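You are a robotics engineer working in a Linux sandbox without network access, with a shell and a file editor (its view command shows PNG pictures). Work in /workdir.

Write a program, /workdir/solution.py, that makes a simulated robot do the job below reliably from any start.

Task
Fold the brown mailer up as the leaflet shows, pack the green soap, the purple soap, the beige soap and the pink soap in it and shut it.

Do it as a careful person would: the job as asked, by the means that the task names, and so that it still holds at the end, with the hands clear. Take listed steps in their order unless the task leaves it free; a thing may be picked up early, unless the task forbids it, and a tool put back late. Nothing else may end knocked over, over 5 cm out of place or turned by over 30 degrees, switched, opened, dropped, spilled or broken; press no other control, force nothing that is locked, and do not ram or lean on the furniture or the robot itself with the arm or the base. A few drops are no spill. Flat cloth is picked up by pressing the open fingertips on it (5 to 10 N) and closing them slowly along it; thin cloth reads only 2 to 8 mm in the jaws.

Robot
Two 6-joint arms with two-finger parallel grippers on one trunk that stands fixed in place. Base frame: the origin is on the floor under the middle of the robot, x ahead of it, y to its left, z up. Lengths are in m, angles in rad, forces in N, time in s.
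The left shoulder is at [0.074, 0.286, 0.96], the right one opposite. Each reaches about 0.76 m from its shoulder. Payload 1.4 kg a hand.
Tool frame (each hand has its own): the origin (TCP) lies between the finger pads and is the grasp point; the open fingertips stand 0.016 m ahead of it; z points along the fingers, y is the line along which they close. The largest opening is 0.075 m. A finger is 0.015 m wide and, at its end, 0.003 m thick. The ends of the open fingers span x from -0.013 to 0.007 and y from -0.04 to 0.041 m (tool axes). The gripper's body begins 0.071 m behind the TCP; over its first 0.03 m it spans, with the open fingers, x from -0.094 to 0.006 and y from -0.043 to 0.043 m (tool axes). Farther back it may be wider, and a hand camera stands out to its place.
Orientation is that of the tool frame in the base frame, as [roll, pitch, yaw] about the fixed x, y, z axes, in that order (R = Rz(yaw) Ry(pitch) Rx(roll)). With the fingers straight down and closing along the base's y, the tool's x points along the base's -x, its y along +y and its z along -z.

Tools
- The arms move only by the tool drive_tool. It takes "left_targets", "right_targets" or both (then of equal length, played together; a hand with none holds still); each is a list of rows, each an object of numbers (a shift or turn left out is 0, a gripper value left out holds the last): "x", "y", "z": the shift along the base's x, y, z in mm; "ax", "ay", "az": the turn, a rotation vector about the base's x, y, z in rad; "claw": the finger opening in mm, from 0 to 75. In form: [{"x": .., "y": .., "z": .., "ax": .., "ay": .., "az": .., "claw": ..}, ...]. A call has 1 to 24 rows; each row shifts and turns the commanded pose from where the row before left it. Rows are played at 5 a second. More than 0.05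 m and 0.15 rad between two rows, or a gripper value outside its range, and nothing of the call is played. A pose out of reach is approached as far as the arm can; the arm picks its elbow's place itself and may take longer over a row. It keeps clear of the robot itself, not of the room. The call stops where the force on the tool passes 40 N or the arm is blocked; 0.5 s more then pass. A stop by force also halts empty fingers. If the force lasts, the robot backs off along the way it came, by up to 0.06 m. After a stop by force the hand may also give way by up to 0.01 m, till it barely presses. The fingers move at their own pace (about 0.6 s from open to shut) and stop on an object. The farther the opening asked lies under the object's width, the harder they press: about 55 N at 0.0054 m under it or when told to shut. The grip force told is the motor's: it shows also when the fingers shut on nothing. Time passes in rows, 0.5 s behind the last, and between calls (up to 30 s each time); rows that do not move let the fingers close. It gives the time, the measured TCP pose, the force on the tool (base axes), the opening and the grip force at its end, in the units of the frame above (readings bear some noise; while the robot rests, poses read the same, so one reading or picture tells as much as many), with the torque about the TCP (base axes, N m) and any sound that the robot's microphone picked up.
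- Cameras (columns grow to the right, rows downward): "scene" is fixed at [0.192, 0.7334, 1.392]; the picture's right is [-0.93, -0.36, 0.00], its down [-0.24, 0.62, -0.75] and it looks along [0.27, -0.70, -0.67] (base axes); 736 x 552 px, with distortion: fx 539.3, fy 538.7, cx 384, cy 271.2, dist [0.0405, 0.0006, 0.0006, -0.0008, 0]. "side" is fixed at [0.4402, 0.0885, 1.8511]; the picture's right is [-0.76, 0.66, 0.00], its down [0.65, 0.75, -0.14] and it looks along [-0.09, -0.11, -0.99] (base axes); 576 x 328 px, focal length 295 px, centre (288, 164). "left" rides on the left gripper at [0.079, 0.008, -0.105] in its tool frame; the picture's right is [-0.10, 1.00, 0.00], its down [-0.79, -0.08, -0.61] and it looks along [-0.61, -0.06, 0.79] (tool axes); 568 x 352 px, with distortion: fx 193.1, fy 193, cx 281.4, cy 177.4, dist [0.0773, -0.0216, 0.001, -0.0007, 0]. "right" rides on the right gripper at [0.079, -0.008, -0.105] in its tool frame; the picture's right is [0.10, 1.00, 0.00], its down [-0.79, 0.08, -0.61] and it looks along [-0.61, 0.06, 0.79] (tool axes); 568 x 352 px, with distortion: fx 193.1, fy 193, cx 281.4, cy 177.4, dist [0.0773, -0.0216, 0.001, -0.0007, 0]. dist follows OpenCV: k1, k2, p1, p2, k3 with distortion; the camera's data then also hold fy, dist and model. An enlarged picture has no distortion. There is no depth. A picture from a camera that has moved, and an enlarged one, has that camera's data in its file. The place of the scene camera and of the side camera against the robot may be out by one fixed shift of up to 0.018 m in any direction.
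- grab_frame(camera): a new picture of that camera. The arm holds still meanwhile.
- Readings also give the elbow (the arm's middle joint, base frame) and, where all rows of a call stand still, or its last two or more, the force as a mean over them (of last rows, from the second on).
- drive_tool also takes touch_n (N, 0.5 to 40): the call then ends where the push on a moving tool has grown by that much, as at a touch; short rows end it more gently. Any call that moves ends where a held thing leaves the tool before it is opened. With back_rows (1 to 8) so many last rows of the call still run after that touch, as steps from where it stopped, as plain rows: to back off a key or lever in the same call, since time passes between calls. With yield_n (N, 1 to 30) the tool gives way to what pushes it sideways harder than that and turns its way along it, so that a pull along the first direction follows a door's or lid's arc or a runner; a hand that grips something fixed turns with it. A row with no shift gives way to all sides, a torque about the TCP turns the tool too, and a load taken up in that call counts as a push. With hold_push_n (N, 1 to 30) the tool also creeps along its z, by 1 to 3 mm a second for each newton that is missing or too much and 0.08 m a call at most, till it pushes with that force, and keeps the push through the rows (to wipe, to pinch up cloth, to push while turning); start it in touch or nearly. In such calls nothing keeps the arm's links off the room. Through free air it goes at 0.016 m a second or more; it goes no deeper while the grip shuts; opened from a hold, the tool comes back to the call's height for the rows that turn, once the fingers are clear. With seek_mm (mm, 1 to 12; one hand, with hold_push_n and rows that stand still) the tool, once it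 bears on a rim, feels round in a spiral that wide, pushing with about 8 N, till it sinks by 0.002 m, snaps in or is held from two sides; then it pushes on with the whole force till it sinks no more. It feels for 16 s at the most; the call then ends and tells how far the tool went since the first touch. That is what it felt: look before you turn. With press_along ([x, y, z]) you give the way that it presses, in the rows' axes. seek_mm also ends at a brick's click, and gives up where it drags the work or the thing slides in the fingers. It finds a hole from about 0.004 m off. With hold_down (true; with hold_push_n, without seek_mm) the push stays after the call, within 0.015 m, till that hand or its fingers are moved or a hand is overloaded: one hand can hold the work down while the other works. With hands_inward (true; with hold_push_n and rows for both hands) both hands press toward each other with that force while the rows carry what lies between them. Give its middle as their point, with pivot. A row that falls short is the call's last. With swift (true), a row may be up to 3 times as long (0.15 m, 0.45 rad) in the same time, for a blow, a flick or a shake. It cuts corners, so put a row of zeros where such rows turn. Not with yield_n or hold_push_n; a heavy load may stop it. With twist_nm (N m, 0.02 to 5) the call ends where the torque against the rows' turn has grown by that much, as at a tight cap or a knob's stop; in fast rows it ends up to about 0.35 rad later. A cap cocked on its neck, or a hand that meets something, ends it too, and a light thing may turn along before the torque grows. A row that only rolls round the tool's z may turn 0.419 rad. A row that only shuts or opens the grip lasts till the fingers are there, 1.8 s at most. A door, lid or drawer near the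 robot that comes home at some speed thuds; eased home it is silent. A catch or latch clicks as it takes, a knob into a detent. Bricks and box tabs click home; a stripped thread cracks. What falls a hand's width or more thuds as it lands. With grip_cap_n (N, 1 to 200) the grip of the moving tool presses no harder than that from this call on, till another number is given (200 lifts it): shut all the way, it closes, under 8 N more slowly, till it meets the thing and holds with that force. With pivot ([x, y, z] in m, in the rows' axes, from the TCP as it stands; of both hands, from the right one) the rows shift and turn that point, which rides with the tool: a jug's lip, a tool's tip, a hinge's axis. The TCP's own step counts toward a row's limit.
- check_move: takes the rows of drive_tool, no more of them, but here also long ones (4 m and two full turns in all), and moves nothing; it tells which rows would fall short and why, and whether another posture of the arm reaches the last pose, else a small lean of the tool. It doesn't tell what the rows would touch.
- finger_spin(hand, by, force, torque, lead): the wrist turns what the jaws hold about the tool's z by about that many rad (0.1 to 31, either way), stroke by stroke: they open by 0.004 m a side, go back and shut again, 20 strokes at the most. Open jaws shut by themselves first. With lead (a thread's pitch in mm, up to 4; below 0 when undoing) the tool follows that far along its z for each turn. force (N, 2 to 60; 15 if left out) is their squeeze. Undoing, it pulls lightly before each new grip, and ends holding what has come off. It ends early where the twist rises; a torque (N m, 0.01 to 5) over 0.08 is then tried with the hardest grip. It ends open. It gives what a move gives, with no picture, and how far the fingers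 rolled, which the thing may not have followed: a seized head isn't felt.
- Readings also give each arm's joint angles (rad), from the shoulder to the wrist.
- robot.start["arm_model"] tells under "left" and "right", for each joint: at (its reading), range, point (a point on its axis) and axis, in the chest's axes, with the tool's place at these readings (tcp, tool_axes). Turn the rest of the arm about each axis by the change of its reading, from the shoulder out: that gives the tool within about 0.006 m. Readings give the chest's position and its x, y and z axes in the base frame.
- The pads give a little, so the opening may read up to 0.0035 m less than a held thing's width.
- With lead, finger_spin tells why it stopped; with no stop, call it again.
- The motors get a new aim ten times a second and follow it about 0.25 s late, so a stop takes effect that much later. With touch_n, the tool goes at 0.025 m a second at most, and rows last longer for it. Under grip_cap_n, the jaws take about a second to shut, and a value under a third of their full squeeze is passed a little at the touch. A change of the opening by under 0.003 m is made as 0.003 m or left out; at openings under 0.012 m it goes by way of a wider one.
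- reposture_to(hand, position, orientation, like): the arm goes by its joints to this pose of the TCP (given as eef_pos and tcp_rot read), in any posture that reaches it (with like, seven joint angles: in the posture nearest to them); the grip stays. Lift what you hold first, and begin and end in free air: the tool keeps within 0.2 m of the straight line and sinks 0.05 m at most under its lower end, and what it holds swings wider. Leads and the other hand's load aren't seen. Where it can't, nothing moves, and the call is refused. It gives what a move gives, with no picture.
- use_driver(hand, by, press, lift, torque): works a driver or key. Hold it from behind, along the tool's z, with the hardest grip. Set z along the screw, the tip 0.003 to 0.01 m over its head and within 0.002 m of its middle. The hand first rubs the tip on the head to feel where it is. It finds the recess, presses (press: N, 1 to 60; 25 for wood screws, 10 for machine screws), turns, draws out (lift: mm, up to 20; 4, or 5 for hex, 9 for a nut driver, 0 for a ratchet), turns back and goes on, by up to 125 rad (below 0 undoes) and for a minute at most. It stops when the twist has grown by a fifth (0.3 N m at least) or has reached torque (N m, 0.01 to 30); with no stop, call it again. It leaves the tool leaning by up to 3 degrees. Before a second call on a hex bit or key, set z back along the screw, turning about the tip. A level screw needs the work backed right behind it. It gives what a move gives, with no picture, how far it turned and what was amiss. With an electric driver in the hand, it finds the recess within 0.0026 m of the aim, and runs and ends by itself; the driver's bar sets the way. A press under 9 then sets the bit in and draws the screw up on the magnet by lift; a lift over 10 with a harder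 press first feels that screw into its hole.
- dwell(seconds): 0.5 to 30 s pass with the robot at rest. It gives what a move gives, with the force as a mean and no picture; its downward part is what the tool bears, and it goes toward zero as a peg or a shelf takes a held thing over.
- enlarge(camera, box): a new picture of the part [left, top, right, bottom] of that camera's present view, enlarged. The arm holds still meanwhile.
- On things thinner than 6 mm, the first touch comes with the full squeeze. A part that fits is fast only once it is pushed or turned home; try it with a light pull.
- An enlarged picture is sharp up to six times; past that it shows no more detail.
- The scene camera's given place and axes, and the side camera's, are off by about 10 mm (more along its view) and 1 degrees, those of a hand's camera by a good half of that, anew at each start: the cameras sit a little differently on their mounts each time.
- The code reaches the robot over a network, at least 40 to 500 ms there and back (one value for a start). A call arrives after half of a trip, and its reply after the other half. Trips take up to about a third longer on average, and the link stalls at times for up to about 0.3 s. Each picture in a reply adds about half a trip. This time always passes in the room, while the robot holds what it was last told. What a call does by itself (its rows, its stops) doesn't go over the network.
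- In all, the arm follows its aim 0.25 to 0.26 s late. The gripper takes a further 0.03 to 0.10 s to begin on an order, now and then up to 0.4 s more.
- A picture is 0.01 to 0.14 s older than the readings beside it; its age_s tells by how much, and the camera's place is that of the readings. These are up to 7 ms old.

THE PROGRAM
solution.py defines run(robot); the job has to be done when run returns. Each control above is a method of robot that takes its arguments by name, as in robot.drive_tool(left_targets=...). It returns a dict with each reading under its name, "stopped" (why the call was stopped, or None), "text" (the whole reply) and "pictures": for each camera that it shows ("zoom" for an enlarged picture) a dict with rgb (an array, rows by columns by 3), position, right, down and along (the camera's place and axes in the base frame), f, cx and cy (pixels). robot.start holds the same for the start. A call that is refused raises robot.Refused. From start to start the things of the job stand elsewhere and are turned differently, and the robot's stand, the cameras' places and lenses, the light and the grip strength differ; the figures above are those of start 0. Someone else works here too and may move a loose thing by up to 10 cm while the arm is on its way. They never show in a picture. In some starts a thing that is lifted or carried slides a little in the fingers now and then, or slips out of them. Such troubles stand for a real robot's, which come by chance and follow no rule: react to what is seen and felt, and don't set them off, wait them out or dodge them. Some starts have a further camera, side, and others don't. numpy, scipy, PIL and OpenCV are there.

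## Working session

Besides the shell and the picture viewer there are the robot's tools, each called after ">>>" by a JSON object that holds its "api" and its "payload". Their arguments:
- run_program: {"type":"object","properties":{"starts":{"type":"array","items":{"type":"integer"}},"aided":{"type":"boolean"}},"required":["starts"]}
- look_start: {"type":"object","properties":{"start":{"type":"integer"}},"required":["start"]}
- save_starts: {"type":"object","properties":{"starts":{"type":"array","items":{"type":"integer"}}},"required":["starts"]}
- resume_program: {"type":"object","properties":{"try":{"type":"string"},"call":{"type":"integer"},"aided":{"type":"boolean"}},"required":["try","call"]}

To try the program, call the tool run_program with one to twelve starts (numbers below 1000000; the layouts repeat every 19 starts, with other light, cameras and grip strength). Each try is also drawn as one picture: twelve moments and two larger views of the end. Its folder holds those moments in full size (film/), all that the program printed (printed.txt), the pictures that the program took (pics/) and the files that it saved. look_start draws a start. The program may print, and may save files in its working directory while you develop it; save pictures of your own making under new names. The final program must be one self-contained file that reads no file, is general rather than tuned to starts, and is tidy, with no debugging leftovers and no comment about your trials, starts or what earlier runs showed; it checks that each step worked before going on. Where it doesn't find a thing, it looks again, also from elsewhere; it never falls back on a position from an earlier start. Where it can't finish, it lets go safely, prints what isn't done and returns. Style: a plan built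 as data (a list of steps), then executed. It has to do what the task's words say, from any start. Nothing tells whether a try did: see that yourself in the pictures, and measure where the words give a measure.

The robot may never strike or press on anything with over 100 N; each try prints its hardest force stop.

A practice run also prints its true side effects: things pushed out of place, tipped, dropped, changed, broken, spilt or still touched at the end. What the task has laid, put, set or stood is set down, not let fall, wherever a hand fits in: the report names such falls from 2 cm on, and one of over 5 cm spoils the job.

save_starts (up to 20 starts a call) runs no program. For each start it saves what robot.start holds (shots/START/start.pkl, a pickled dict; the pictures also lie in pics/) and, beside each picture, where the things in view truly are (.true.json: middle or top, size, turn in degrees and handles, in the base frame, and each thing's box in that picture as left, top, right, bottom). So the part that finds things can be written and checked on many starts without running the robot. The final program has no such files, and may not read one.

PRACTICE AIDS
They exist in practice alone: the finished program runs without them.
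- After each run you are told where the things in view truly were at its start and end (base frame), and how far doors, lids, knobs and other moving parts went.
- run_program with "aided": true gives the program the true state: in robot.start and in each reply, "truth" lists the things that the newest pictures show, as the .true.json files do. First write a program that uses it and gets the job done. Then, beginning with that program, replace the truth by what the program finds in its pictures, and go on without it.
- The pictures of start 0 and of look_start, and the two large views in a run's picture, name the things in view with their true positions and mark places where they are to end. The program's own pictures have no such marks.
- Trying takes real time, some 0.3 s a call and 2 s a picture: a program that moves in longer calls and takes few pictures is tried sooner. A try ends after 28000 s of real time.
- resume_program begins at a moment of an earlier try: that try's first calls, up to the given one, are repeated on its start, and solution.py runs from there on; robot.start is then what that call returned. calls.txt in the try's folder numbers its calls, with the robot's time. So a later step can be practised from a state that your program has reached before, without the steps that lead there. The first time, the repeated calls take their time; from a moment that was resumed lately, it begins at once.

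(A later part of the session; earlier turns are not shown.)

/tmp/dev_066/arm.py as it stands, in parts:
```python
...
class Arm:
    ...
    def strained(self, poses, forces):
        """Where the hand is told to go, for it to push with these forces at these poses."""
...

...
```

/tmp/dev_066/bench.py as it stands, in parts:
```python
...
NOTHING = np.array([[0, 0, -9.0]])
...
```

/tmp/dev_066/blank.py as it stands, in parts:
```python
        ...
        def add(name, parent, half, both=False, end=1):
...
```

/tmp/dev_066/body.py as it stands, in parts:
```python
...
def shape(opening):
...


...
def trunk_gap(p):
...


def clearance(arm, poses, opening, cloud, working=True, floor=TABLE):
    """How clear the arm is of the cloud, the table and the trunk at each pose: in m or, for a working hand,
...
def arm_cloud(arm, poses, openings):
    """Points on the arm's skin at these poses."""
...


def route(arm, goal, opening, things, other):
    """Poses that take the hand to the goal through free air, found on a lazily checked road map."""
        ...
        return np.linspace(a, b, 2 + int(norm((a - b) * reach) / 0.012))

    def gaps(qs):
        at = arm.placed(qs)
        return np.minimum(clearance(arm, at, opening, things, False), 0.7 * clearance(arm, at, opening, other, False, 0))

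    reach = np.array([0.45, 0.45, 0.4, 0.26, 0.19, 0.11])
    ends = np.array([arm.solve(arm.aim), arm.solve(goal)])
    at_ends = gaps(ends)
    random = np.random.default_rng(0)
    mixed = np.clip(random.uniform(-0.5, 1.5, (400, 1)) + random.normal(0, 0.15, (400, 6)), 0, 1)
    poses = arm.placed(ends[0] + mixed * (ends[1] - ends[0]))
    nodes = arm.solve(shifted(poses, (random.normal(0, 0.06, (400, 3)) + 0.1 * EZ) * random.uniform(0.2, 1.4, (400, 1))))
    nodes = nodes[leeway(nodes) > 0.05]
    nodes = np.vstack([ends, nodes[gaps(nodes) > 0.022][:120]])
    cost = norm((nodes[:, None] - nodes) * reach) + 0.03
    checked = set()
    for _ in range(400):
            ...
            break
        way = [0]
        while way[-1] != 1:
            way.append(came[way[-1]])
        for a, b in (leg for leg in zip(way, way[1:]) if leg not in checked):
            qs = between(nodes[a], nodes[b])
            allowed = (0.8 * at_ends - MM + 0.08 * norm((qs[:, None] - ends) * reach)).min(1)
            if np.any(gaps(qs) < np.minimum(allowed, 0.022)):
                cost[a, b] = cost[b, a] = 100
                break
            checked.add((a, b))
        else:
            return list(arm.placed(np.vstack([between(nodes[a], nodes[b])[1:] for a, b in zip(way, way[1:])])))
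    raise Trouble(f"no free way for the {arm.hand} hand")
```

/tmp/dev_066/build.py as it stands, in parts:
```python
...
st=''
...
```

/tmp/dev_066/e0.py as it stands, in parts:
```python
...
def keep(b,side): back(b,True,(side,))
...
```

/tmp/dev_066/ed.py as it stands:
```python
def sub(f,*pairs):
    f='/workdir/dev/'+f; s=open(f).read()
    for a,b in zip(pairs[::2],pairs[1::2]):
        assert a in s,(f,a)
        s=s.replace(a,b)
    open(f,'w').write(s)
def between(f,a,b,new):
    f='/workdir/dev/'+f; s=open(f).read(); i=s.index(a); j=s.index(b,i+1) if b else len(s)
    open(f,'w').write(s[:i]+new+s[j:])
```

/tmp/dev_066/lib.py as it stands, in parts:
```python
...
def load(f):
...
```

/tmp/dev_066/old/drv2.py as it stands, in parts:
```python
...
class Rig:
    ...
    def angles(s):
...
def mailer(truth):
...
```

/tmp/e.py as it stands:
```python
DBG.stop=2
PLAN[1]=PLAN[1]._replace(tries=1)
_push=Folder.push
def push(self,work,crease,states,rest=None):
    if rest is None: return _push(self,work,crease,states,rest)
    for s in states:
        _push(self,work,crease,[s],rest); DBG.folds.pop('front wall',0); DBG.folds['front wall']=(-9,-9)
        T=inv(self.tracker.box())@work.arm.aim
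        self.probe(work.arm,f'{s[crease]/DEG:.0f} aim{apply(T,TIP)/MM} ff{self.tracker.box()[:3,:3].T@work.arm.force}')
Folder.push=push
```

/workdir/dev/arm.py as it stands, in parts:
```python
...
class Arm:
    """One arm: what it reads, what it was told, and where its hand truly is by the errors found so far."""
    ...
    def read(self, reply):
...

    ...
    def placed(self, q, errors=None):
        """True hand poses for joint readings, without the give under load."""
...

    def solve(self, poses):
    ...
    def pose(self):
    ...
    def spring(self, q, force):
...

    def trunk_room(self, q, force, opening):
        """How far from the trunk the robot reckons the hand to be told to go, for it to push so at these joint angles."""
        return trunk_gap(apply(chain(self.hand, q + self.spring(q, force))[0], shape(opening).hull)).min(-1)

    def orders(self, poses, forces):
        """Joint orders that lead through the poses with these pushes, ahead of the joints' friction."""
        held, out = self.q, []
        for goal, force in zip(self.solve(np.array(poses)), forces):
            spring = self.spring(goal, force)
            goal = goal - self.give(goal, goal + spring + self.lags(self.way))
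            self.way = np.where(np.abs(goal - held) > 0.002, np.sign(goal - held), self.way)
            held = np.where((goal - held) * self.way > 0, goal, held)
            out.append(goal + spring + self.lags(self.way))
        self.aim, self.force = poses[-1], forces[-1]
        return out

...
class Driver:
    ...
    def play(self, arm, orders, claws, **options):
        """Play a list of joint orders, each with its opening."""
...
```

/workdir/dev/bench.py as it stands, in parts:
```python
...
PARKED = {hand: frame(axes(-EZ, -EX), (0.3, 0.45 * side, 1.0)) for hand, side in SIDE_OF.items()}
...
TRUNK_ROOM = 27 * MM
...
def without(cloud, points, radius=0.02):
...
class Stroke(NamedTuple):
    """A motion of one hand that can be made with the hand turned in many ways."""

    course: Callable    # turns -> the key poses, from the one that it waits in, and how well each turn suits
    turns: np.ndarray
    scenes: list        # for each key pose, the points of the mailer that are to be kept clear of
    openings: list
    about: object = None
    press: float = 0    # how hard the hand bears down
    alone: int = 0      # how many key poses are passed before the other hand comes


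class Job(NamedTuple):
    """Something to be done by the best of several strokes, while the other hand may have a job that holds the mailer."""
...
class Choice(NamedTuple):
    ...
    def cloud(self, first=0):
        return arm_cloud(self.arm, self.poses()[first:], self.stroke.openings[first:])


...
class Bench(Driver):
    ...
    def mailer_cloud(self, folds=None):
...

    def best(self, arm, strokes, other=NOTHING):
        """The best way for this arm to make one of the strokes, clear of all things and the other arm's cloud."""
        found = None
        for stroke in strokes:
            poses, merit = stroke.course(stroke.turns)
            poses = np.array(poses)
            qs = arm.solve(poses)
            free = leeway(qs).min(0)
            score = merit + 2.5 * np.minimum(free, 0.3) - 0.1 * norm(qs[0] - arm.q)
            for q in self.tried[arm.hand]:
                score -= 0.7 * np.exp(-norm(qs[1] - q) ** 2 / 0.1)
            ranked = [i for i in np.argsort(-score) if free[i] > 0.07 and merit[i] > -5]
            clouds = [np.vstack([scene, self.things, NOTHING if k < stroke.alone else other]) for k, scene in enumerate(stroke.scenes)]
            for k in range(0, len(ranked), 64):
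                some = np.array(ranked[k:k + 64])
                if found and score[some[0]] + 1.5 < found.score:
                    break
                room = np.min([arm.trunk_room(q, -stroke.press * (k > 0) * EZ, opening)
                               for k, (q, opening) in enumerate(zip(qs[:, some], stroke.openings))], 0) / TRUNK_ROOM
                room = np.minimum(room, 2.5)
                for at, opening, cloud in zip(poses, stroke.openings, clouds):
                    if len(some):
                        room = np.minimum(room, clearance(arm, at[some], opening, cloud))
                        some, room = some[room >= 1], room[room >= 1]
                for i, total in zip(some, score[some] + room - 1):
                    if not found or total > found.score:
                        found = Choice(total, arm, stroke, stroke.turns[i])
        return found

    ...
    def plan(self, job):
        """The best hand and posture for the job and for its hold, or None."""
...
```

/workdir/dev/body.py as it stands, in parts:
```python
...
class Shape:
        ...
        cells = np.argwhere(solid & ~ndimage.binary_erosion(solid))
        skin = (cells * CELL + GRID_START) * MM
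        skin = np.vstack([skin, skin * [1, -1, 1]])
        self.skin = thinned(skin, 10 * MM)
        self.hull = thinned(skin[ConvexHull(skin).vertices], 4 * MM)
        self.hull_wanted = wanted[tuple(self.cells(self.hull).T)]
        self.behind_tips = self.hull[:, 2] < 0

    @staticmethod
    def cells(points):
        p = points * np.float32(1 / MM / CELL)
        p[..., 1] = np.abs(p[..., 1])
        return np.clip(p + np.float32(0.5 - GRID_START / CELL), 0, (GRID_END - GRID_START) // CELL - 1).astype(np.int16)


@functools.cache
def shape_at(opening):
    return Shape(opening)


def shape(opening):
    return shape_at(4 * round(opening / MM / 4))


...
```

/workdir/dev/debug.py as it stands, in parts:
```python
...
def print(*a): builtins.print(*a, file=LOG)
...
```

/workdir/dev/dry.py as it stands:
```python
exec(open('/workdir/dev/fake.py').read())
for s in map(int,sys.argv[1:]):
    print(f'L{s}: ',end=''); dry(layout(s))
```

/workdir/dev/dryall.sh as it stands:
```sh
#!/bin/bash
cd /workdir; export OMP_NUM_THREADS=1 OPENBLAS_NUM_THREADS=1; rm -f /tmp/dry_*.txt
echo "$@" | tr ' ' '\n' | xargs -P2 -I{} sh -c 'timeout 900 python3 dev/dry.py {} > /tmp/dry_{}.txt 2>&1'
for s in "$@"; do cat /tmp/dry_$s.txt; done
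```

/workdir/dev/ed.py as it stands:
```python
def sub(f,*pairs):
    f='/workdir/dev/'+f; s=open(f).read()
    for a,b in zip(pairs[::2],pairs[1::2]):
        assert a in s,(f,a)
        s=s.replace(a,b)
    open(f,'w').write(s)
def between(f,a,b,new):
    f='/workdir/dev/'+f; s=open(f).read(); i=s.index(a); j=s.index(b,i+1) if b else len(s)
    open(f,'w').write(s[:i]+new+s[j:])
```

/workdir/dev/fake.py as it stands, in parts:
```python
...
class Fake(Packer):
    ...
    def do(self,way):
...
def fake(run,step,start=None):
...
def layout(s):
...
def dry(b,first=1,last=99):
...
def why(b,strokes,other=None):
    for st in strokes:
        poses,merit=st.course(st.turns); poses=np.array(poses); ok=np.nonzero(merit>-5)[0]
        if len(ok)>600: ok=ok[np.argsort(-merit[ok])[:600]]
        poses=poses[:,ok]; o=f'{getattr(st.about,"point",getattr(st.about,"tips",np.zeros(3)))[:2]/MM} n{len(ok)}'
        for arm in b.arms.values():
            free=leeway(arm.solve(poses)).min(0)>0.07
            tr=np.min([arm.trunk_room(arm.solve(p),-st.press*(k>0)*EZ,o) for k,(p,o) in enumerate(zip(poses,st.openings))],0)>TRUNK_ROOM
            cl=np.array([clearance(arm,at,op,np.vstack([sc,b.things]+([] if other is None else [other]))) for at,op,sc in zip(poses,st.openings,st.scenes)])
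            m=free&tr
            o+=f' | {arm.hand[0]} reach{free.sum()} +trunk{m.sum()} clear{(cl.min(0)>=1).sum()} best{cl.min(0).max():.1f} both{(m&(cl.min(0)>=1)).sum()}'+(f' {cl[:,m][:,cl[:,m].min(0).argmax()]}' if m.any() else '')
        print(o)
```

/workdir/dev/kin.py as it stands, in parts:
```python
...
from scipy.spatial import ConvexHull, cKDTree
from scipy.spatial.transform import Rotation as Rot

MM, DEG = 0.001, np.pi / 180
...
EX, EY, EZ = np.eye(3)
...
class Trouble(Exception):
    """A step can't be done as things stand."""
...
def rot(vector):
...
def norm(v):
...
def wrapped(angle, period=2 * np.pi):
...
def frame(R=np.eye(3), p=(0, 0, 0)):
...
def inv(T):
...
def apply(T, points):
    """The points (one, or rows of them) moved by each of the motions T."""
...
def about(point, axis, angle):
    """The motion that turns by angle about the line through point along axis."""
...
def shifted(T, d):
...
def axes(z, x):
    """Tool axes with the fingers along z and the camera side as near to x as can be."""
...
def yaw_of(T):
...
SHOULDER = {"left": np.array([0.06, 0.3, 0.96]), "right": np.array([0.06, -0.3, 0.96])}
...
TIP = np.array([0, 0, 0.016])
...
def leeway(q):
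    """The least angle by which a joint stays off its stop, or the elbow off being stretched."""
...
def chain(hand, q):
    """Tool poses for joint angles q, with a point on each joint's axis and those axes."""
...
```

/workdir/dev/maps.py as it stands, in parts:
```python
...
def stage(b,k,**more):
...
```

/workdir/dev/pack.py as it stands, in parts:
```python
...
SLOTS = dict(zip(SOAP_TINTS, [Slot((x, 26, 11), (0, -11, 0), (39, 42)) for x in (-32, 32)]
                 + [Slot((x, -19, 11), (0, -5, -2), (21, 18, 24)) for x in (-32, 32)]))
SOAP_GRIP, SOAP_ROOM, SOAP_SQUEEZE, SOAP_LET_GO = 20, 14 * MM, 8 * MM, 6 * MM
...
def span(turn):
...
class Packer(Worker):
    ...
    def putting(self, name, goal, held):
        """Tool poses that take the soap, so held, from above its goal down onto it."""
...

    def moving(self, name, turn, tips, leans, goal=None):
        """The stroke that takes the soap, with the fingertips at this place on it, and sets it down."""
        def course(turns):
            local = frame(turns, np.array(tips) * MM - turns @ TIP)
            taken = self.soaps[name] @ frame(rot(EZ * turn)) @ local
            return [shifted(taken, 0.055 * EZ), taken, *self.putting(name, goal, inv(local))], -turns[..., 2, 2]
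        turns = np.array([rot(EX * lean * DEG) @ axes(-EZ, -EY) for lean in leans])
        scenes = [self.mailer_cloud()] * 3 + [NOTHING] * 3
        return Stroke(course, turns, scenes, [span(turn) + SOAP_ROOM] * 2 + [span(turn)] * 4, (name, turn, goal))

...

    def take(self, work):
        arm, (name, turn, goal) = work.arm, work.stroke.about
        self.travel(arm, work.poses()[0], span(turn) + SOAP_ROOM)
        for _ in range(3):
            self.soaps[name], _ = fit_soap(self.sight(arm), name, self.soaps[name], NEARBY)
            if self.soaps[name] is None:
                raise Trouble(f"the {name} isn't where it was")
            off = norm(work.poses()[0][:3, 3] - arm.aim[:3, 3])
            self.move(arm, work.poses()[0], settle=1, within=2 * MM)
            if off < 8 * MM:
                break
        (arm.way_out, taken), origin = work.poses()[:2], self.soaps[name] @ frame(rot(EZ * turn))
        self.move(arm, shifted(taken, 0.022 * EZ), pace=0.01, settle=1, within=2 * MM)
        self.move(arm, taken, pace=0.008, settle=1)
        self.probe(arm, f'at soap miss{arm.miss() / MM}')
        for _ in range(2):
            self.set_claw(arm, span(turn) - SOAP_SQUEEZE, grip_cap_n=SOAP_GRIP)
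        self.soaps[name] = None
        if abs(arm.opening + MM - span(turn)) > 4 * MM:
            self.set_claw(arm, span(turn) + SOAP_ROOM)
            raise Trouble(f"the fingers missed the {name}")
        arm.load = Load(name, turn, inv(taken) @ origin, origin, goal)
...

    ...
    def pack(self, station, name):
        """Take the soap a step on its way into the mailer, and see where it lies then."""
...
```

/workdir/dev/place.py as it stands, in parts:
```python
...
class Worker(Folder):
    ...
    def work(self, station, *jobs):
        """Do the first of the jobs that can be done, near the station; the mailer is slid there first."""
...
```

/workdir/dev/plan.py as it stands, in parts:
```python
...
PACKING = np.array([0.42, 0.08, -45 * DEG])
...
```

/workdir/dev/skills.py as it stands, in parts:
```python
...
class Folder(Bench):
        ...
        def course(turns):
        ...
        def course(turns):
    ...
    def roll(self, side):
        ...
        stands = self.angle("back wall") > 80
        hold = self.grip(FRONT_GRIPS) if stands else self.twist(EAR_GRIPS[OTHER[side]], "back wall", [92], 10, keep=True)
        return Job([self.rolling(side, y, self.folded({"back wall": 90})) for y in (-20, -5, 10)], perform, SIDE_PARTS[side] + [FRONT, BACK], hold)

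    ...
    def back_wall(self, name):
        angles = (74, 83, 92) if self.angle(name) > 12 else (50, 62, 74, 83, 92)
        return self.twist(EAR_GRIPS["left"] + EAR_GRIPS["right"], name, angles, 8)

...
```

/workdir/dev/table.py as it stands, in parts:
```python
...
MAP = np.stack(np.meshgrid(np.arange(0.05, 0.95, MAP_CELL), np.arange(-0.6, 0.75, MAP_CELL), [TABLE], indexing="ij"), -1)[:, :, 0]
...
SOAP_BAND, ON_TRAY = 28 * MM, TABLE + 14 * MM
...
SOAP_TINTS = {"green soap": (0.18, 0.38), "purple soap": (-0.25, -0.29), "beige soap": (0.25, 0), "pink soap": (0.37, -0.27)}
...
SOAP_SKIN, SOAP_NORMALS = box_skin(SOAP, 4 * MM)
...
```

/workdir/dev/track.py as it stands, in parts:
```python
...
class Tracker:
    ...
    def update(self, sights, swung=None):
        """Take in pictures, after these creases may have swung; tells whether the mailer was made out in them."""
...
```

```bash
cd /workdir; python3 - <<'E'
import sys; sys.path.insert(0,'/workdir/dev')
from ed import *
between('body.py','def route(',None,'''def route(arm, goal, opening, things, other):
    """Poses that take the hand to the goal through free air, found on ever denser, lazily checked road maps."""
    def between(a, b):
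        return np.linspace(a, b, 2 + int(norm((a - b) * reach) / 0.012))

    def free(qs):
        """Whether each posture is clear; near the way's ends, not much less clear than those will do."""
        allowed = (0.8 * at_ends - MM + 0.08 * norm((qs[:, None] - ends) * reach)).min(1)
        return gaps(qs) >= np.minimum(allowed, 0.022)

    def gaps(qs):
        at = arm.placed(qs)
        return np.minimum(clearance(arm, at, opening, things, False), 0.7 * clearance(arm, at, opening, other, False, 0))

    def scattered(count):
        shares = np.clip(random.uniform(-1, 2, (count, 1)) + random.normal(0, 0.2, (count, 6)), 0, 1)
        far = random.uniform(0.1, 1.5, (count, 1))
        poses = arm.placed(ends[0] + shares * (ends[1] - ends[0]) + random.normal(0, 0.12, (count, 6)) * far * (0, 0, 0, 1, 1, 1))
        qs = arm.solve(shifted(poses, far * (random.normal(0, 0.06, (count, 3)) + 0.07 * EZ - 0.03 * poses[:, :3, 2])))
        qs = qs[leeway(qs) > 0.05]
        return qs[free(qs)]

    reach, random = np.array([0.45, 0.45, 0.4, 0.26, 0.19, 0.11]), np.random.default_rng(0)
    nodes = ends = np.array([arm.solve(arm.aim), arm.solve(goal)])
    at_ends, clear = gaps(ends), {}
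    for count in (200, 400, 800, 1200):
        nodes = np.vstack([nodes, scattered(count)])
        cost = norm((nodes[:, None] - nodes) * reach)
        cost[(cost > np.sort(cost)[:, min(len(nodes) - 1, 14 if count > 200 else 999), None]) & (cost > np.sort(cost, 0)[min(len(nodes) - 1, 14 if count > 200 else 999)])] = np.inf
        cost += 0.03
        for a, b in (leg for leg in clear if not clear[leg]):
            cost[a, b] = cost[b, a] = np.inf
        for _ in range(60 if count == 200 else 200):
            far, came = dijkstra(cost, indices=1, return_predecessors=True)
            if far[0] == np.inf:
                break
            way = [0]
            while way[-1] != 1:
                way.append(came[way[-1]])
            for a, b in zip(way, way[1:]):
                if (a, b) not in clear:
                    clear[a, b] = clear[b, a] = free(between(nodes[a], nodes[b])).all()
                if not clear[a, b]:
                    cost[a, b] = cost[b, a] = np.inf
            if all(clear[leg] for leg in zip(way, way[1:])):
                return list(arm.placed(np.vstack([between(nodes[a], nodes[b])[1:] for a, b in zip(way, way[1:])])))
    raise Trouble(f"no free way for the {arm.hand} hand")
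''')
E
cat > /tmp/b.py <<'E'
exec(open('/workdir/dev/fake.py').read())
for s in (12,15,2):
    d,goal,op,th,ot=pickle.load(open(f'/tmp/route_{s}.pkl','rb')); a=Arm.__new__(Arm); a.__dict__.update(d); t0=time.time()
    try: w=route(a,goal,op,th,ot); print(s,len(w),np.array(w)[::max(1,len(w)//6),:3,3].ravel()*100)
    except Trouble as e: print(s,e)
    print(time.time()-t0)
E
python3 /tmp/b.py
```

```text
12 35 [34.8 20.2 84.  32.6 18.6 83.1 30.  17.4 82.2 27.3 16.7 81.3 24.6 16.5 80.3 22.6 16.9 79.2 23.6 17.8 77.6]
0.8561642169952393
15 111 [ 30.8 -45.3  99.5  41.  -41.6  91.6  47.9 -28.8  90.8  45.5 -16.2  89.9  34.3   0.7  79.6  32.6  11.7  82.   33.1  24.8  77.9]
1.7940618991851807
2 100 [ 32.4 -34.9  84.3  29.1 -28.6  82.4  27.8 -20.6  83.1  27.6 -10.8  87.2  26.   -6.7  88.2  28.3  -4.1  86.8  33.4   6.9  84.1]
1.7600665092468262
```

```bash
cd /workdir; python3 - <<'E'
import sys; sys.path.insert(0,'/workdir/dev')
from ed import *
between('body.py','    for count in (200, 400','            far, came = dijkstra(cost','''    for count, longest in ((200, 9), (400, 0.35), (900, 0.22), (1500, 0.16)):
        nodes = np.vstack([nodes, scattered(count)])
        cost = squareform(pdist(nodes * reach))
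        cost = np.where(cost < longest, cost + 0.03, np.inf)
        for leg in (leg for leg in clear if not clear[leg]):
            cost[leg] = np.inf
        for _ in range(count // 3):
''')
sub('kin.py','from scipy.spatial.transform','from scipy.spatial.distance import pdist, squareform\nfrom scipy.spatial.transform')
between('arm.py','    def trunk_room(','    def orders(','''    def strained(self, q, press):
        """The order that makes the hand bear down so hard at these joint angles."""
        return q + self.spring(q, -press * EZ)

''')
sub('bench.py','''                room = np.min([arm.trunk_room(q, -stroke.press * (k > 0) * EZ, opening)
                               for k, (q, opening) in enumerate(zip(qs[:, some], stroke.openings))], 0) / TRUNK_ROOM
                room = np.minimum(room, 2.5)
                for at, opening, cloud in zip(poses, stroke.openings, clouds):
                    if len(some):
                        room = np.minimum(room, clearance(arm, at[some], opening, cloud))
                        some, room = some[room >= 1], room[room >= 1]
''','''                some, room = self.roomy(arm, stroke, poses, qs, some, clouds, other)
''','''    def best(self, arm, strokes''','''    @staticmethod
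    def roomy(arm, stroke, poses, qs, some, clouds, other):
        """Those of some turns in which the stroke stays clear, and how clear. The robot itself goes by where the hands are told to be."""
        room = np.full(len(some), 2.5)
        for k, (opening, cloud) in enumerate(zip(stroke.openings, clouds)):
            if len(some):
                order = arm.strained(qs[k, some], stroke.press * (k > 0))
                room = np.minimum(room, trunk_gap(apply(chain(arm.hand, order)[0], shape(opening).hull)).min(1) / TRUNK_ROOM)
                room = np.minimum(room, clearance(arm, poses[k, some], opening, cloud))
                if stroke.press and k == len(clouds) - 1:
                    room = np.minimum(room, clearance(arm, arm.placed(order), opening, other, floor=0))
                some, room = some[room >= 1], room[room >= 1]
        return some, room

    def best(self, arm, strokes''','''        return arm_cloud(self.arm, self.poses()[first:], self.stroke.openings[first:])''','''        arm, poses, openings = self.arm, self.poses()[first:], self.stroke.openings[first:]
        return arm_cloud(arm, np.array([*poses, arm.placed(arm.strained(arm.solve(poses[-1]), self.stroke.press))]), [*openings, openings[-1]])''')
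sub('fake.py','arm.trunk_room(arm.solve(p),-st.press*(k>0)*EZ,o)','trunk_gap(apply(chain(arm.hand,arm.strained(arm.solve(p),st.press*(k>0)))[0],shape(o).hull)).min(1)')
E
python3 /tmp/b.py | cut -c1-30;  timeout 500 dev/dryall.sh 7 6 12 15
```

```text
12 35 [34.8 20.2 84.  32.6 18.
0.8362810611724854
15 100 [ 30.7 -44.7  99.7  40.
1.3614108562469482
2 86 [ 32.  -35.   83.7  34.3 
3.5446419715881348
```

```bash
cd /workdir; pgrep -fa dry.py | head; for s in 7 6 12 15; do cat /tmp/dry_$s.txt; echo; done
```

```text
12189 timeout 900 python3 dev/dry.py 15
L7: 1Pb 2C(33,26,-123)Pc(37,30,-143)B 3 4PB 5TT 6C(39,22,-133)b 7B 8C(29,20,-103)b 9 !{"the hands can't get at it", 'again'} FAILED rolling the right wall in [  28.6   19.8 -103. ]

L6: 1PPPC(44,36,-87)b 2 3C(48,10,33)B 4b 5T 6B 7C(44,22,-87)B 8b 9C(44,14,-87)r 10B 11R 12T 13C(48,14,-27)T 14T 15T 16C(44,10,-97)b 17B 18t 19S 20C(46,12,-67)S 21t ok

L12: 1PB 2 3Pb 4PB 5TC(41,6,-92)T 6b 7B 8b 9r 10B 11R 12 !{'again', "the hands can't get at it"} FAILED packing the green soap [ 41.1   5.9 -92. ]

L15: 1PPb 2C(43,14,-95)b 3 4PB 5c(43,14,-75)TT 6b 7B 8b 9C(43,6,-85)r 10B 11R 12t (30s) 
```

```bash
cd /workdir; pkill -f dry.py; python3 - <<'E'
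import sys; sys.path.insert(0,'/workdir/dev')
from ed import *
sub('skills.py','"back wall", [92], 10, keep=True)','"back wall", [92], 7, keep=True)','name, angles, 8)','name, angles, 7)')
E
cat > /tmp/a.py <<'E'
exec(open('/workdir/dev/maps.py').read())
def picks(b,n,tips,leans,turns=(0,180)):
    o=''
    for t in turns:
        st=b.moving(n,t*DEG,tips,leans); P=np.array(st.course(st.turns)[0])[:2]; c=''
        for a in b.arms.values():
            q=a.solve(P); free=leeway(q).min(0)>0.07
            tr=np.min([trunk_gap(apply(chain(a.hand,q[k])[0],shape(st.openings[k]).hull)).min(1) for k in (0,1)],0)>TRUNK_ROOM
            cl=np.min([clearance(a,P[k],st.openings[k],b.things) for k in (0,1)],0)>=1
            c+=(a.hand[0].upper() if (free&tr&cl).any() else 'c' if (free&tr).any() else 't' if free.any() else '.')
        o+=c if c!='..' else '..'
    return o
for s in range(19):
    b=layout(s); b.soaps={n:frame(rot(EZ*b.true[n]['yaw']*DEG),b.true[n]['centre']) if n in b.true else None for n in SOAP_TINTS}; o=f'L{s} '
    for n in SOAP_TINTS:
        if b.soaps[n] is None: o+=' ? |'; continue
        p=b.soaps[n]; keep=b.soaps; things=np.vstack([b.fixed]+[apply(q,SOAP_SKIN[::3]) for m,q in keep.items() if q is not None and m not in b.packed])
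        o+=f"{p[0,3]*100:.0f},{p[1,3]*100:.0f},{wrapped(yaw_of(p),np.pi)/DEG:.0f} {picks(b,n,*SLOTS[n][1:])} {picks(b,n,(0,0,-2),range(0,49,6),(0,90,180,270))}|"; b.packed.add(n)
    print(o)
E
python3 /tmp/a.py
```

```text
L0 52,-24,-80 ...R ...R.R.R|50,-16,-77 ...R ..LR.R.R|45,-26,-74 ...R ...R.R.R|43,-18,-71 ...R ..LR.R.R|
L1 52,-12,3 ...R LRLR.R..|45,-13,6 L..R LRLR.R..|53,-19,9 .R.R .R.R.R..|46,-20,12 .R.R LR.R.R..|
L2 37,-24,27 LR.. LR.R.R..|30,-28,30 LR.. LR.R.R..|40,-30,33 .R.. .R.R....|34,-34,36 .R.. .R.R....|
L3 51,-9,-58 ...R ..LR.R.R|46,-2,-55 ..LR L.LRLR.R|45,-13,-52 ...R ..LR.R.R|40,-6,-49 L.LR L.LRLR.R|
L4 47,-16,-65 ...R ..LR.R.R|43,-10,-62 ..LR ..LRLR.R|40,-20,-59 ...R ..LR.R.R|36,-13,-56 ...R ..LR.R.R|
L5 43,-16,-24 .R.. .R....LR|50,-19,-21 .R.. .R....LR|45,-9,-18 .R.. .R..L.LR|52,-12,-15 .R.. .R....LR|
L6 52,-14,38 ..LR .R..LR.R|58,-9,41 ..L. ....L..R|48,-9,44 .RLR .R..LR.R|53,-3,47 ..L. ....LR.R|
L7 46,-1,-12 L..R L.LRLR..|38,0,-9 L..R L.LR.R..|45,-8,-6 L..R L.LR.R..|37,-7,-3 L..R L.LR.R..|
L8 49,-23,-15 .R.. .R...R.R|57,-24,-12 .R.. .R...R.R|51,-16,-9 .R.. .R...RLR|58,-17,-6 .... .R.....R|
L9 42,-20,-47 .R.. .R.R..LR|47,-25,-44 .R.. .R.....R|46,-14,-41 .R.. .R.R..LR|52,-20,-38 .R.. .R....LR|
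L10 44,-17,-24 .R.. .R....LR|51,-20,-21 .R.. .R.....R|46,-10,-18 .R.. .R..L.LR|53,-13,-15 .R.. .R....LR|
L11 43,-24,-31 ...R ..LR.R..|36,-20,-28 L..R L.LR.R..|40,-30,-25 ...R .R.R.R..|33,-27,-22 ...R LRtR.R..|
L12 33,-28,-89 .t.. .R.R..LR|34,-36,-86 .t.. .R.R...R|40,-28,-83 .R.. .R.R..LR|41,-35,-80 .R.. .R.R...R|
L13 53,-5,-55 .R.. .R....L.|58,-11,-52 .R.. .R....L.|58,-0,-49 .... .R....L.|63,-6,-46 .... .R....L.|
L14 38,-13,-68 ..LR ..LRLR.R|34,-6,-65 ..tt L.LRLR.R|31,-16,-62 ...t ..LR.R.R|28,-9,-59 L.tt L.LRLR.R|
L15 55,-21,86 ...R ...R.R.R|55,-14,89 ...R ...R.R.R|48,-22,-88 ...R ...R.R.R|48,-14,-85 ...R ..LRLR.R|
L16 45,-23,-2 .R.. .R...R.R|53,-22,1 .R.. .R...R.R|45,-15,4 .R.R .R..LRLR|52,-15,7 .R.R .R..LR.R|
L17 41,-21,-37 .R.. .R....LR|48,-25,-34 .R.. .R.....R|45,-15,-31 .R.. .R....LR|52,-19,-28 .R.. .R....LR|
L18 53,-8,-14 .R.. .R....LR|60,-9,-11 .R.. .R....LR|54,-1,-8 .... .R..L.LR|62,-2,-5 .... ......LR|
```

```bash
cd /workdir; python3 - <<'E'
import sys; sys.path.insert(0,'/workdir/dev')
from ed import *
sub('bench.py','''    alone: int = 0      # how many key poses are passed before the other hand comes
''','''    alone: int = 0      # how many key poses are passed before the other hand comes
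    takes: object = NOTHING     # the middle of the loose thing that it picks up
''','''            clouds = [np.vstack([scene, self.things, NOTHING''','''            things = without(self.things, stroke.takes, 0.036)
            clouds = [np.vstack([scene, things, NOTHING''')
between('pack.py','    def moving(','    def take(','''    def moving(self, name, turn, tips, leans, goal=None, origin=None):
        """The stroke that takes the soap, with the fingertips at this place on it, and sets it down."""
        def course(turns):
            local = frame(turns, np.array(tips) * MM - turns @ TIP)
            taken = (self.soaps[name] if origin is None else origin) @ frame(rot(EZ * turn)) @ local
            return [shifted(taken, 0.055 * EZ), taken, *self.putting(name, goal, inv(local))], -turns[..., 2, 2]
        turns = np.array([rot(EX * lean * DEG) @ axes(-EZ, -EY) for lean in leans])
        scenes = [self.mailer_cloud()] * 3 + [NOTHING] * 3
        return Stroke(course, turns, scenes, [span(turn) + SOAP_ROOM] * 2 + [span(turn)] * 4, (name, turn, goal), takes=self.soaps[name][:3, 3])

    def packing(self, name):
        """Pick the soap up, in a grip that also suits its place in the mailer."""
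        return Job([self.moving(name, turn, *SLOTS[name][1:]) for turn in (0, np.pi)], self.take)

    def shifting(self, name):
        """Pick the soap up, to lay it where it is or on a free part of the tray, turned so that it can be packed from there."""
        others = [pose[:3, 3] for each, pose in self.soaps.items() if pose is not None and each != name] + [NOTHING[0]]
        free = without(MAP[ndimage.binary_erosion(self.tray, iterations=8)] * [1, 1, 0] + ON_TRAY * EZ, others, 0.07)
        arm, goals = self.arms["right" if MAP[self.tray][:, 1].mean() < 0.1 else "left"], []
        for place in [*free[np.argsort(norm(free - SHOULDER[arm.hand] - 0.39 * EX))[:1]], self.soaps[name][:3, 3]]:
            outward = np.arctan2(*(place - SHOULDER[arm.hand])[1::-1]) - np.pi / 2
            for aside in (0, 25, -25, 50, -50):
                goal = frame(rot(EZ * (outward + aside * DEG)), place)
                if self.best(arm, [self.moving(name, 0, *SLOTS[name][1:], goal, goal)]):
                    goals.append(goal)
        return Job([self.moving(name, turn * DEG, (0, 0, -2), range(0, 49, 6), goal @ frame(rot(EZ * (turn + end) * DEG)))
                    for goal in goals[:4] for turn in (0, 90, 180, 270) for end in (0, 180)], self.take)

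''')
E
cat >> dev/maps.py <<'E'
def built(s,place):
    b=layout(s); stage(b,10); b.tracker.place[:]=place[0]/100,place[1]/100,place[2]*DEG
    for a in b.arms.values(): a.aim=PARKED[a.hand]; b.play(a,[a.solve(a.aim)],0.07)
    return b
E
cat > /tmp/a.py <<'E'
exec(open('/workdir/dev/maps.py').read())
for s,p in eval(sys.argv[1]): print(f'L{s}',end=' '); dry(built(s,p),12,16)
E
export OMP_NUM_THREADS=1; timeout 400 python3 /tmp/a.py "[(12,(41,6,-92)),(14,(38,18,-80)),(13,(44,15,-76))]" > /tmp/d1.txt 2>&1 & timeout 400 python3 /tmp/a.py "[(15,(43,6,-85)),(18,(40,6,-88))]" > /tmp/d2.txt 2>&1; wait; cat /tmp/d1.txt /tmp/d2.txt
```

```text
L12 12ttttttt FAILED packing the green soap [ 41.   6. -92.]
L14 12C(40,8,-50)t 13tt 14tt 15T ok
L13 12t 13t 14tC(46,11,-66)t 15tt ok
L15 12t (28s) 
```

```bash
cd /workdir; cat > /tmp/a.py <<'E'
exec(open('/workdir/dev/maps.py').read())
import cProfile,pstats
b=built(12,(41,6,-92)); n='green soap'; b.pack(PACKING,n); b.pack(PACKING,n); p=b.soaps[n]; print(p[:3,3]*100,yaw_of(p)/DEG,b.log)
why(b,b.packing(n).strokes); b.tracker.place[:]=PACKING; why(b,b.packing(n).strokes)
b=built(15,(43,6,-85)); b.pack(PACKING,n); pr=cProfile.Profile(); pr.enable(); b.pack(PACKING,n); pr.disable(); print(b.log); pstats.Stats(pr).sort_stats('cumtime').print_stats(14)
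E
timeout 300 python3 /tmp/a.py 2>&1 | grep -v "^$" | cut -c1-150 | sed 's/\/workdir\/dev\///'
```

```text
   slid (array([0., 0., 0.]), array([  0.,  -0., -90.]))
[ 33.  -29.   75.4] 142.12109639666153 t
[0. 0.] n2 | l reach0 +trunk0 clear2 best2.6 both0 | r reach0 +trunk0 clear2 best2.6 both0
[0. 0.] n2 | l reach0 +trunk0 clear0 best0.0 both0 | r reach2 +trunk2 clear0 best0.0 both0 [5.  0.  5.  5.  5.  4.9]
[0. 0.] n2 | l reach0 +trunk0 clear2 best2.6 both0 | r reach0 +trunk0 clear2 best2.6 both0
[0. 0.] n2 | l reach0 +trunk0 clear0 best0.0 both0 | r reach2 +trunk2 clear0 best0.0 both0 [5.  0.  5.  5.  5.  4.9]
   slid (array([0., 0., 0.]), array([  -0.,   -0., -180.]))
t
         1552851 function calls (1552028 primitive calls) in 26.961 seconds
   Ordered by: cumulative time
   List reduced from 473 to 14 due to restriction <14>
   ncalls  tottime  percall  cumtime  percall filename:lineno(function)
        1    0.000    0.000   26.961   26.961 pack.py:145(pack)
        3    0.000    0.000   25.849    8.616 bench.py:208(travel)
        5    0.001    0.000   25.780    5.156 bench.py:205(way_to)
        5    1.046    0.209   25.608    5.122 body.py:98(route)
        1    0.000    0.000   21.853   21.853 pack.py:120(put)
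     1162    0.030    0.000    9.263    0.008 body.py:103(free)
     1167    0.016    0.000    9.232    0.008 body.py:108(gaps)
     2349    3.252    0.001    8.928    0.004 body.py:71(clearance)
        1    0.000    0.000    3.639    3.639 pack.py:46(seek)
        1    0.000    0.000    3.638    3.638 bench.py:133(watch)
```

```bash
cd /workdir; python3 - <<'E'
import sys; sys.path.insert(0,'/workdir/dev')
from ed import *
between('body.py','        cost = squareform','            way = [0]','''        tree = cKDTree(nodes * reach)
        cost = tree.sparse_distance_matrix(tree, longest, output_type="coo_matrix").tocsr()
        cost.data += 0.03
        for leg in (leg for leg in clear if not clear[leg] and cost[leg]):
            cost[leg] = 100
        for _ in range(count // 3):
            far, came = dijkstra(cost, indices=1, return_predecessors=True)
            if far[0] > 50:
                break
''')
sub('body.py','cost[a, b] = cost[b, a] = np.inf','cost[a, b] = cost[b, a] = 100')
sub('kin.py','from scipy.spatial.distance import pdist, squareform\n','')
E
cat > /tmp/a.py <<'E'
exec(open('/workdir/dev/maps.py').read())
b=built(12,(41,6,-92)); n='green soap'; b.pack(PACKING,n); b.pack(PACKING,n); a=b.arms['right']
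st=b.packing(n).strokes[1]; P=np.array(st.course(st.turns)[0])
for m,p in b.soaps.items(): print(m,p[:3,3]*100,clearance(a,P[1],st.openings[1],apply(p,SOAP_SKIN)))
print(clearance(a,P[1],st.openings[1],b.fixed),b.best(a,[st]) is not None,np.array(st.openings)/MM)
_route=lib.route
def route(arm,goal,opening,things,other):
    t0=time.time(); ends=np.array([arm.solve(arm.aim),arm.solve(goal)]); at=arm.placed(ends); r='fail'
    try: w=_route(arm,goal,opening,things,other); r=len(w); return w
    finally:
        if time.time()-t0>1.5: print(f'{r} {time.time()-t0:.0f}s {arm.hand} q{ends[0]/DEG}{ends[1]/DEG} p{at[:,:3,3].ravel()*100} things{clearance(arm,at,opening,things,False)/MM} other{clearance(arm,at,opening,other,False,0)/MM}')
lib.route=route
b=built(15,(43,6,-85)); b.pack(PACKING,n); b.pack(PACKING,n); print(b.log)
E
timeout 300 python3 /tmp/a.py 2>&1 | grep -v slid | cut -c1-220
```

```text
green soap [ 33.  -29.   75.4] [4. 4.]
purple soap [ 33.5 -36.   75.4] [0. 0.]
beige soap [ 39.9 -27.6  75.4] [5. 4.]
pink soap [ 40.6 -35.3  75.4] [5. 4.]
[5. 4.] False [66. 66. 52. 52. 52. 52.]
40 6s right q[ 12.5  32.8 103.2  10.2 -10.4  12.6][ 55.9  41.9  85.4  29.2 -28.6  43.7] p[ 53.3 -21.3  83.6  38.1   8.8  83.3] things[40.  29.1] other[214.9  64. ]
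t
```

```bash
cd /workdir; python3 - <<'E'
import sys; sys.path.insert(0,'/workdir/dev')
from ed import *
sub('body.py','for count, longest in ((200, 9), (400, 0.35), (900, 0.22), (1500, 0.16)):','for count, longest, margin in ((200, 9, 0.022), (500, 0.35, 0.02), (900, 0.24, 0.016), (1500, 0.18, 0.012)):',
'np.minimum(allowed, 0.022)','np.minimum(allowed, margin)','''    at_ends, clear = gaps(ends), {}
''','''    at_ends = gaps(ends)
''','''        for leg in (leg for leg in clear if not clear[leg] and cost[leg]):
            cost[leg] = 100
''','''        clear = {}
''')
E
cat > /tmp/a.py <<'E'
exec(open('/workdir/dev/maps.py').read())
b=built(12,(41,6,-92)); n='green soap'; b.pack(PACKING,n); a=b.arms['right']; print(b.soaps[n][:3,3]*100,yaw_of(b.soaps[n])/DEG)
j=b.shifting(n); print([(g[:2,3]*100,round(yaw_of(g)/DEG)) for g in [s.about[2] for s in j.strokes[::8]]])
w=b.plan(j); print(w.work.stroke.about[1]/DEG,yaw_of(w.work.stroke.about[2])/DEG)
E
timeout 300 python3 /tmp/a.py 2>&1 | grep -v slid | cut -c1-220
```

```text
[ 32.7 -28.2  75.4] -89.00000000000001
[(array([ 33., -29.]), -38), (array([ 33., -29.]), -138), (array([ 32.7, -28.2]), -36), (array([ 32.7, -28.2]), -136)]
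90.0 -127.8789036033385
```

```bash
cd /workdir; cat >> /tmp/a.py <<'E'
g=j.strokes[0].about[2]; c=b.moving(n,0,*SLOTS[n][1:],g,g); P=np.array(c.course(c.turns)[0]); print(P[1,0]*100, clearance(a,P[1],c.openings[1],b.things), b.best(a,[c]) is not None)
b.pack(PACKING,n); c=b.packing(n).strokes[1]; P=np.array(c.course(c.turns)[0]); print(P[1,0]*100, clearance(a,P[1],c.openings[1],b.things))
E
timeout 300 python3 /tmp/a.py 2>&1 | grep -v slid | cut -c1-220
```

```text
[ 32.7 -28.2  75.4] -89.00000000000001
[(array([ 33., -29.]), -38), (array([ 33., -29.]), -138), (array([ 32.7, -28.2]), -36), (array([ 32.7, -28.2]), -136)]
90.0 -127.8789036033385
[[-47.7 -78.9  38.6  31.7]
 [-61.3  61.4  49.7 -30.7]
 [-62.9   0.  -77.7  76.6]
 [  0.    0.    0.  100. ]] [1. 1.] True
[[-47.7 -78.9  38.6  31.7]
 [-61.3  61.4  49.7 -30.7]
 [-62.9   0.  -77.7  76.6]
 [  0.    0.    0.  100. ]] [0. 0.]
```

```bash
cd /workdir; python3 - <<'E'
import sys; sys.path.insert(0,'/workdir/dev')
from ed import *
sub('pack.py','''            for aside in (0, 25, -25, 50, -50):
                goal = frame(rot(EZ * (outward + aside * DEG)), place)
                if self.best(arm, [self.moving(name, 0, *SLOTS[name][1:], goal, goal)]):
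                    goals.append(goal)
''','''            for aside in range(-60, 61, 15):
                goal = frame(rot(EZ * (outward + aside * DEG)), place)
                if again := self.best(arm, [self.moving(name, 0, *SLOTS[name][1:], goal, goal)]):
                    goals.append((again.score, goal))
        goals = [goal for _, goal in sorted(goals, key=lambda each: -each[0])]
''')
E
cat > /tmp/a.py <<'E'
exec(open('/workdir/dev/maps.py').read())
for s,p in eval(sys.argv[1]): print(f'L{s}',end=' '); dry(built(s,p),12,16)
E
export OMP_NUM_THREADS=1; timeout 400 python3 /tmp/a.py "[(12,(41,6,-92)),(14,(38,18,-80)),(6,(44,14,-87))]" > /tmp/d1.txt 2>&1 & timeout 400 python3 /tmp/a.py "[(15,(43,6,-85)),(18,(40,6,-88))]" > /tmp/d2.txt 2>&1; wait; cat /tmp/d1.txt /tmp/d2.txt; (nohup dev/dryall.sh 7 14 5 > /tmp/dryall.txt 2>&1 &); echo "DBG.stop=99; DBG.notes=1" > /tmp/e.py; python3 dev/build.py /tmp/e.py
```

```text
L12 12tC(41,8,-42)t 13tt 14t 15t ok
L14 12C(40,8,-50)t 13tt 14tt 15T ok
L6 12T 13C(48,14,-27)T 14T 15T ok
L15 12t 13t 14t 15t ok
L18 12C(40,10,-48)t 13t 14tt 15C(40,14,-48)tt ok
```

>>> {"api": "run_program", "payload": {"starts": [0,13], "aided": true}}

```text
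start 0: the program ran to its end; ended at 758 s after 492 calls; force stops 1, the hardest at 40 N; side effects: none; picture: runs/070_start0/film.png
truly, at the start (base frame, m): brown mailer middle [0.339, 0.204, 0.741], turned -64.0 degrees; green soap middle [0.52, -0.24, 0.754], turned 100.0 degrees; brown mailer inside top [0.342, 0.206, 0.742], turned -64.0 degrees; purple soap middle [0.5, -0.164, 0.754], turned 103.0 degrees; beige soap middle [0.45, -0.258, 0.754], turned 106.0 degrees; pink soap middle [0.43, -0.182, 0.754], turned 109.0 degrees; brown mailer right front ear middle [0.314, 0.071, 0.741], turned to -0.0 degrees (shut 90.0, open 0.0); brown mailer front wall middle [0.265, 0.168, 0.741], turned to 0.0 degrees (shut 90.0, open 0.0); brown mailer right outer wall middle [0.388, 0.102, 0.741], turned to -0.0 degrees (shut 90.0, open 0.0); brown mailer right wall top middle [0.401, 0.076, 0.741], turned to 0.0 degrees (shut 90.0, open 0.0); brown mailer right inner wall middle [0.414, 0.05, 0.741], turned to 0.0 degrees (shut 90.0, open 0.0); brown mailer left front ear middle [0.218, 0.266, 0.741], turned to -0.0 degrees (shut 90.0, open 0.0); brown mailer right back ear middle [0.459, 0.142, 0.741], turned to 0.0 degrees (shut 90.0, open 0.0); brown mailer back wall middle [0.413, 0.24, 0.741], turned to -0.0 degrees (shut 90.0, open 0.0); brown mailer left outer wall middle [0.289, 0.306, 0.741], turned to -0.0 degrees (shut 90.0, open 0.0); brown mailer left wall top middle [0.276, 0.332, 0.741], turned to 0.0 degrees (shut 90.0, open 0.0)
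truly, at the end (base frame, m): brown mailer middle [0.404, 0.186, 0.776], turned 16.0 degrees; green soap middle [0.52, -0.24, 0.754], turned 100.0 degrees; brown mailer inside top [0.402, 0.19, 0.774], turned 16.0 degrees; purple soap middle [0.5, -0.164, 0.754], turned 103.0 degrees; beige soap middle [0.45, -0.258, 0.754], turned 106.0 degrees; pink soap middle [0.43, -0.182, 0.754], turned 109.0 degrees; brown mailer tuck flap middle [0.341, 0.407, 0.742], turned to -0.0 degrees (shut 90.0, open 0.0); brown mailer lid middle [0.362, 0.333, 0.742], turned to 0.2 degrees (shut 90.0, open 0.0); brown mailer left lid wing middle [0.269, 0.308, 0.742], turned to 0.1 degrees (shut 90.0, open 0.0); brown mailer right lid wing middle [0.454, 0.361, 0.742], turned to 1.4 degrees (shut 90.0, open 0.0); brown mailer left back ear middle [0.298, 0.229, 0.765], turned to 76.1 degrees (shut 90.0, open 0.0); brown mailer back wall middle [0.384, 0.255, 0.741], turned to 37.5 degrees (shut 90.0, open 0.0); brown mailer right back ear middle [0.47, 0.278, 0.765], turned to 79.5 degrees (shut 90.0, open 0.0); brown mailer left front ear middle [0.317, 0.149, 0.817], turned to 66.8 degrees (shut 90.0, open 0.0); brown mailer front wall middle [0.412, 0.158, 0.831], turned to 87.4 degrees (shut 90.0, open 0.0); brown mailer left outer wall middle [0.294, 0.155, 0.776], turned to 0.3 degrees (shut 90.0, open 0.0)
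truly, parts that move: brown mailer right front ear turns from 90 (shut) to 0 (open) degrees: -0 at the start, -23.4 to 142.4 on the way, 78.6 at the end; brown mailer front wall turns from 90 (shut) to 0 (open) degrees: 0 at the start, 0 to 145.8 on the way, 87.4 at the end; brown mailer right outer wall turns from 90 (shut) to 0 (open) degrees: -0 at the start, -0 to 1.3 on the way, 0.9 at the end; brown mailer right wall top turns from 90 (shut) to 0 (open) degrees: 0 at the start, 0 to 0.4 on the way, 0.4 at the end; brown mailer right inner wall turns from 90 (shut) to 0 (open) degrees: 0 at the start, 0 to 0.2 on the way, 0.2 at the end; brown mailer left front ear turns from 90 (shut) to 0 (open) degrees: -0 at the start, -23.1 to 140.1 on the way, 66.8 at the end; brown mailer right back ear turns from 90 (shut) to 0 (open) degrees: 0 at the start, 0 to 144.5 on the way, 79.5 at the end; brown mailer back wall turns from 90 (shut) to 0 (open) degrees: -0 at the start, -0 to 74 on the way, 37.5 at the end
FAIL t758 real1092  0 1ppbb 2 3c!cp!pb 4pb 5ttt 6b 7b 8b!

start 13: the program ran to its end; ended at 1409 s after 774 calls; force stops 0; side effects: none; picture: runs/070_start13/film.png
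truly, at the start (base frame, m): brown mailer middle [0.482, 0.269, 0.741], turned -96.0 degrees; green soap middle [0.527, -0.05, 0.754], turned -55.0 degrees; brown mailer inside top [0.486, 0.268, 0.742], turned -96.0 degrees; purple soap middle [0.577, -0.11, 0.754], turned -52.0 degrees; beige soap middle [0.583, -0.004, 0.754], turned -49.0 degrees; pink soap middle [0.633, -0.064, 0.754], turned -46.0 degrees; brown mailer right front ear middle [0.39, 0.169, 0.741], turned to -0.0 degrees (shut 90.0, open 0.0); brown mailer front wall middle [0.401, 0.278, 0.741], turned to 0.0 degrees (shut 90.0, open 0.0); brown mailer right outer wall middle [0.47, 0.156, 0.741], turned to -0.0 degrees (shut 90.0, open 0.0); brown mailer right wall top middle [0.467, 0.127, 0.741], turned to 0.0 degrees (shut 90.0, open 0.0); brown mailer right inner wall middle [0.463, 0.098, 0.741], turned to 0.0 degrees (shut 90.0, open 0.0); brown mailer left front ear middle [0.414, 0.386, 0.741], turned to -0.0 degrees (shut 90.0, open 0.0); brown mailer right back ear middle [0.551, 0.151, 0.741], turned to 0.0 degrees (shut 90.0, open 0.0); brown mailer back wall middle [0.564, 0.259, 0.741], turned to -0.0 degrees (shut 90.0, open 0.0); brown mailer left outer wall middle [0.495, 0.381, 0.741], turned to -0.0 degrees (shut 90.0, open 0.0); brown mailer left wall top middle [0.498, 0.41, 0.741], turned to 0.0 degrees (shut 90.0, open 0.0)
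truly, at the end (base frame, m): brown mailer middle [0.434, 0.132, 0.741], turned -87.0 degrees; green soap middle [0.53, -0.054, 0.754], turned -54.0 degrees; brown mailer inside top [0.438, 0.132, 0.743], turned -87.0 degrees; purple soap middle [0.581, -0.113, 0.754], turned -51.0 degrees; beige soap middle [0.585, -0.008, 0.754], turned -48.0 degrees; pink soap middle [0.636, -0.067, 0.754], turned -45.0 degrees; brown mailer left inner wall middle [0.426, 0.303, 0.742], turned to 0.2 degrees (shut 90.0, open 0.0); brown mailer left wall top middle [0.428, 0.274, 0.741], turned to 0.4 degrees (shut 90.0, open 0.0); brown mailer left front ear middle [0.395, 0.22, 0.768], turned to 75.4 degrees (shut 90.0, open 0.0); brown mailer left outer wall middle [0.429, 0.245, 0.741], turned to -0.0 degrees (shut 90.0, open 0.0); brown mailer left back ear middle [0.487, 0.223, 0.776], turned to 80.2 degrees (shut 90.0, open 0.0); brown mailer left lid wing middle [0.564, 0.235, 0.818], turned to 0.6 degrees (shut 90.0, open 0.0); brown mailer front wall middle [0.376, 0.129, 0.767], turned to 84.1 degrees (shut 90.0, open 0.0); brown mailer back wall middle [0.509, 0.135, 0.76], turned to 44.6 degrees (shut 90.0, open 0.0)
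truly, parts that move: brown mailer right front ear turns from 90 (shut) to 0 (open) degrees: -0 at the start, -23.7 to 153.7 on the way, 59.2 at the end; brown mailer front wall turns from 90 (shut) to 0 (open) degrees: 0 at the start, 0 to 145.9 on the way, 84.1 at the end; brown mailer right outer wall turns from 90 (shut) to 0 (open) degrees: -0 at the start, -0 to 90.5 on the way, 12.5 at the end; brown mailer right wall top turns from 90 (shut) to 0 (open) degrees: 0 at the start, -0.1 to 35.1 on the way, 7.5 at the end; brown mailer right inner wall turns from 90 (shut) to 0 (open) degrees: 0 at the start, 0 to 134.4 on the way, 58.5 at the end; brown mailer left front ear turns from 90 (shut) to 0 (open) degrees: -0 at the start, -23.4 to 141.8 on the way, 75.4 at the end; brown mailer right back ear turns from 90 (shut) to 0 (open) degrees: 0 at the start, 0 to 145 on the way, 82.1 at the end; brown mailer back wall turns from 90 (shut) to 0 (open) degrees: -0 at the start, -0 to 92.2 on the way, 44.6 at the end
FAIL t1409 real2118  0 1pppb!pppcb 2 3cb 4b 5ct 6b 7b 8cb 9cr!cr!r!r!r
```

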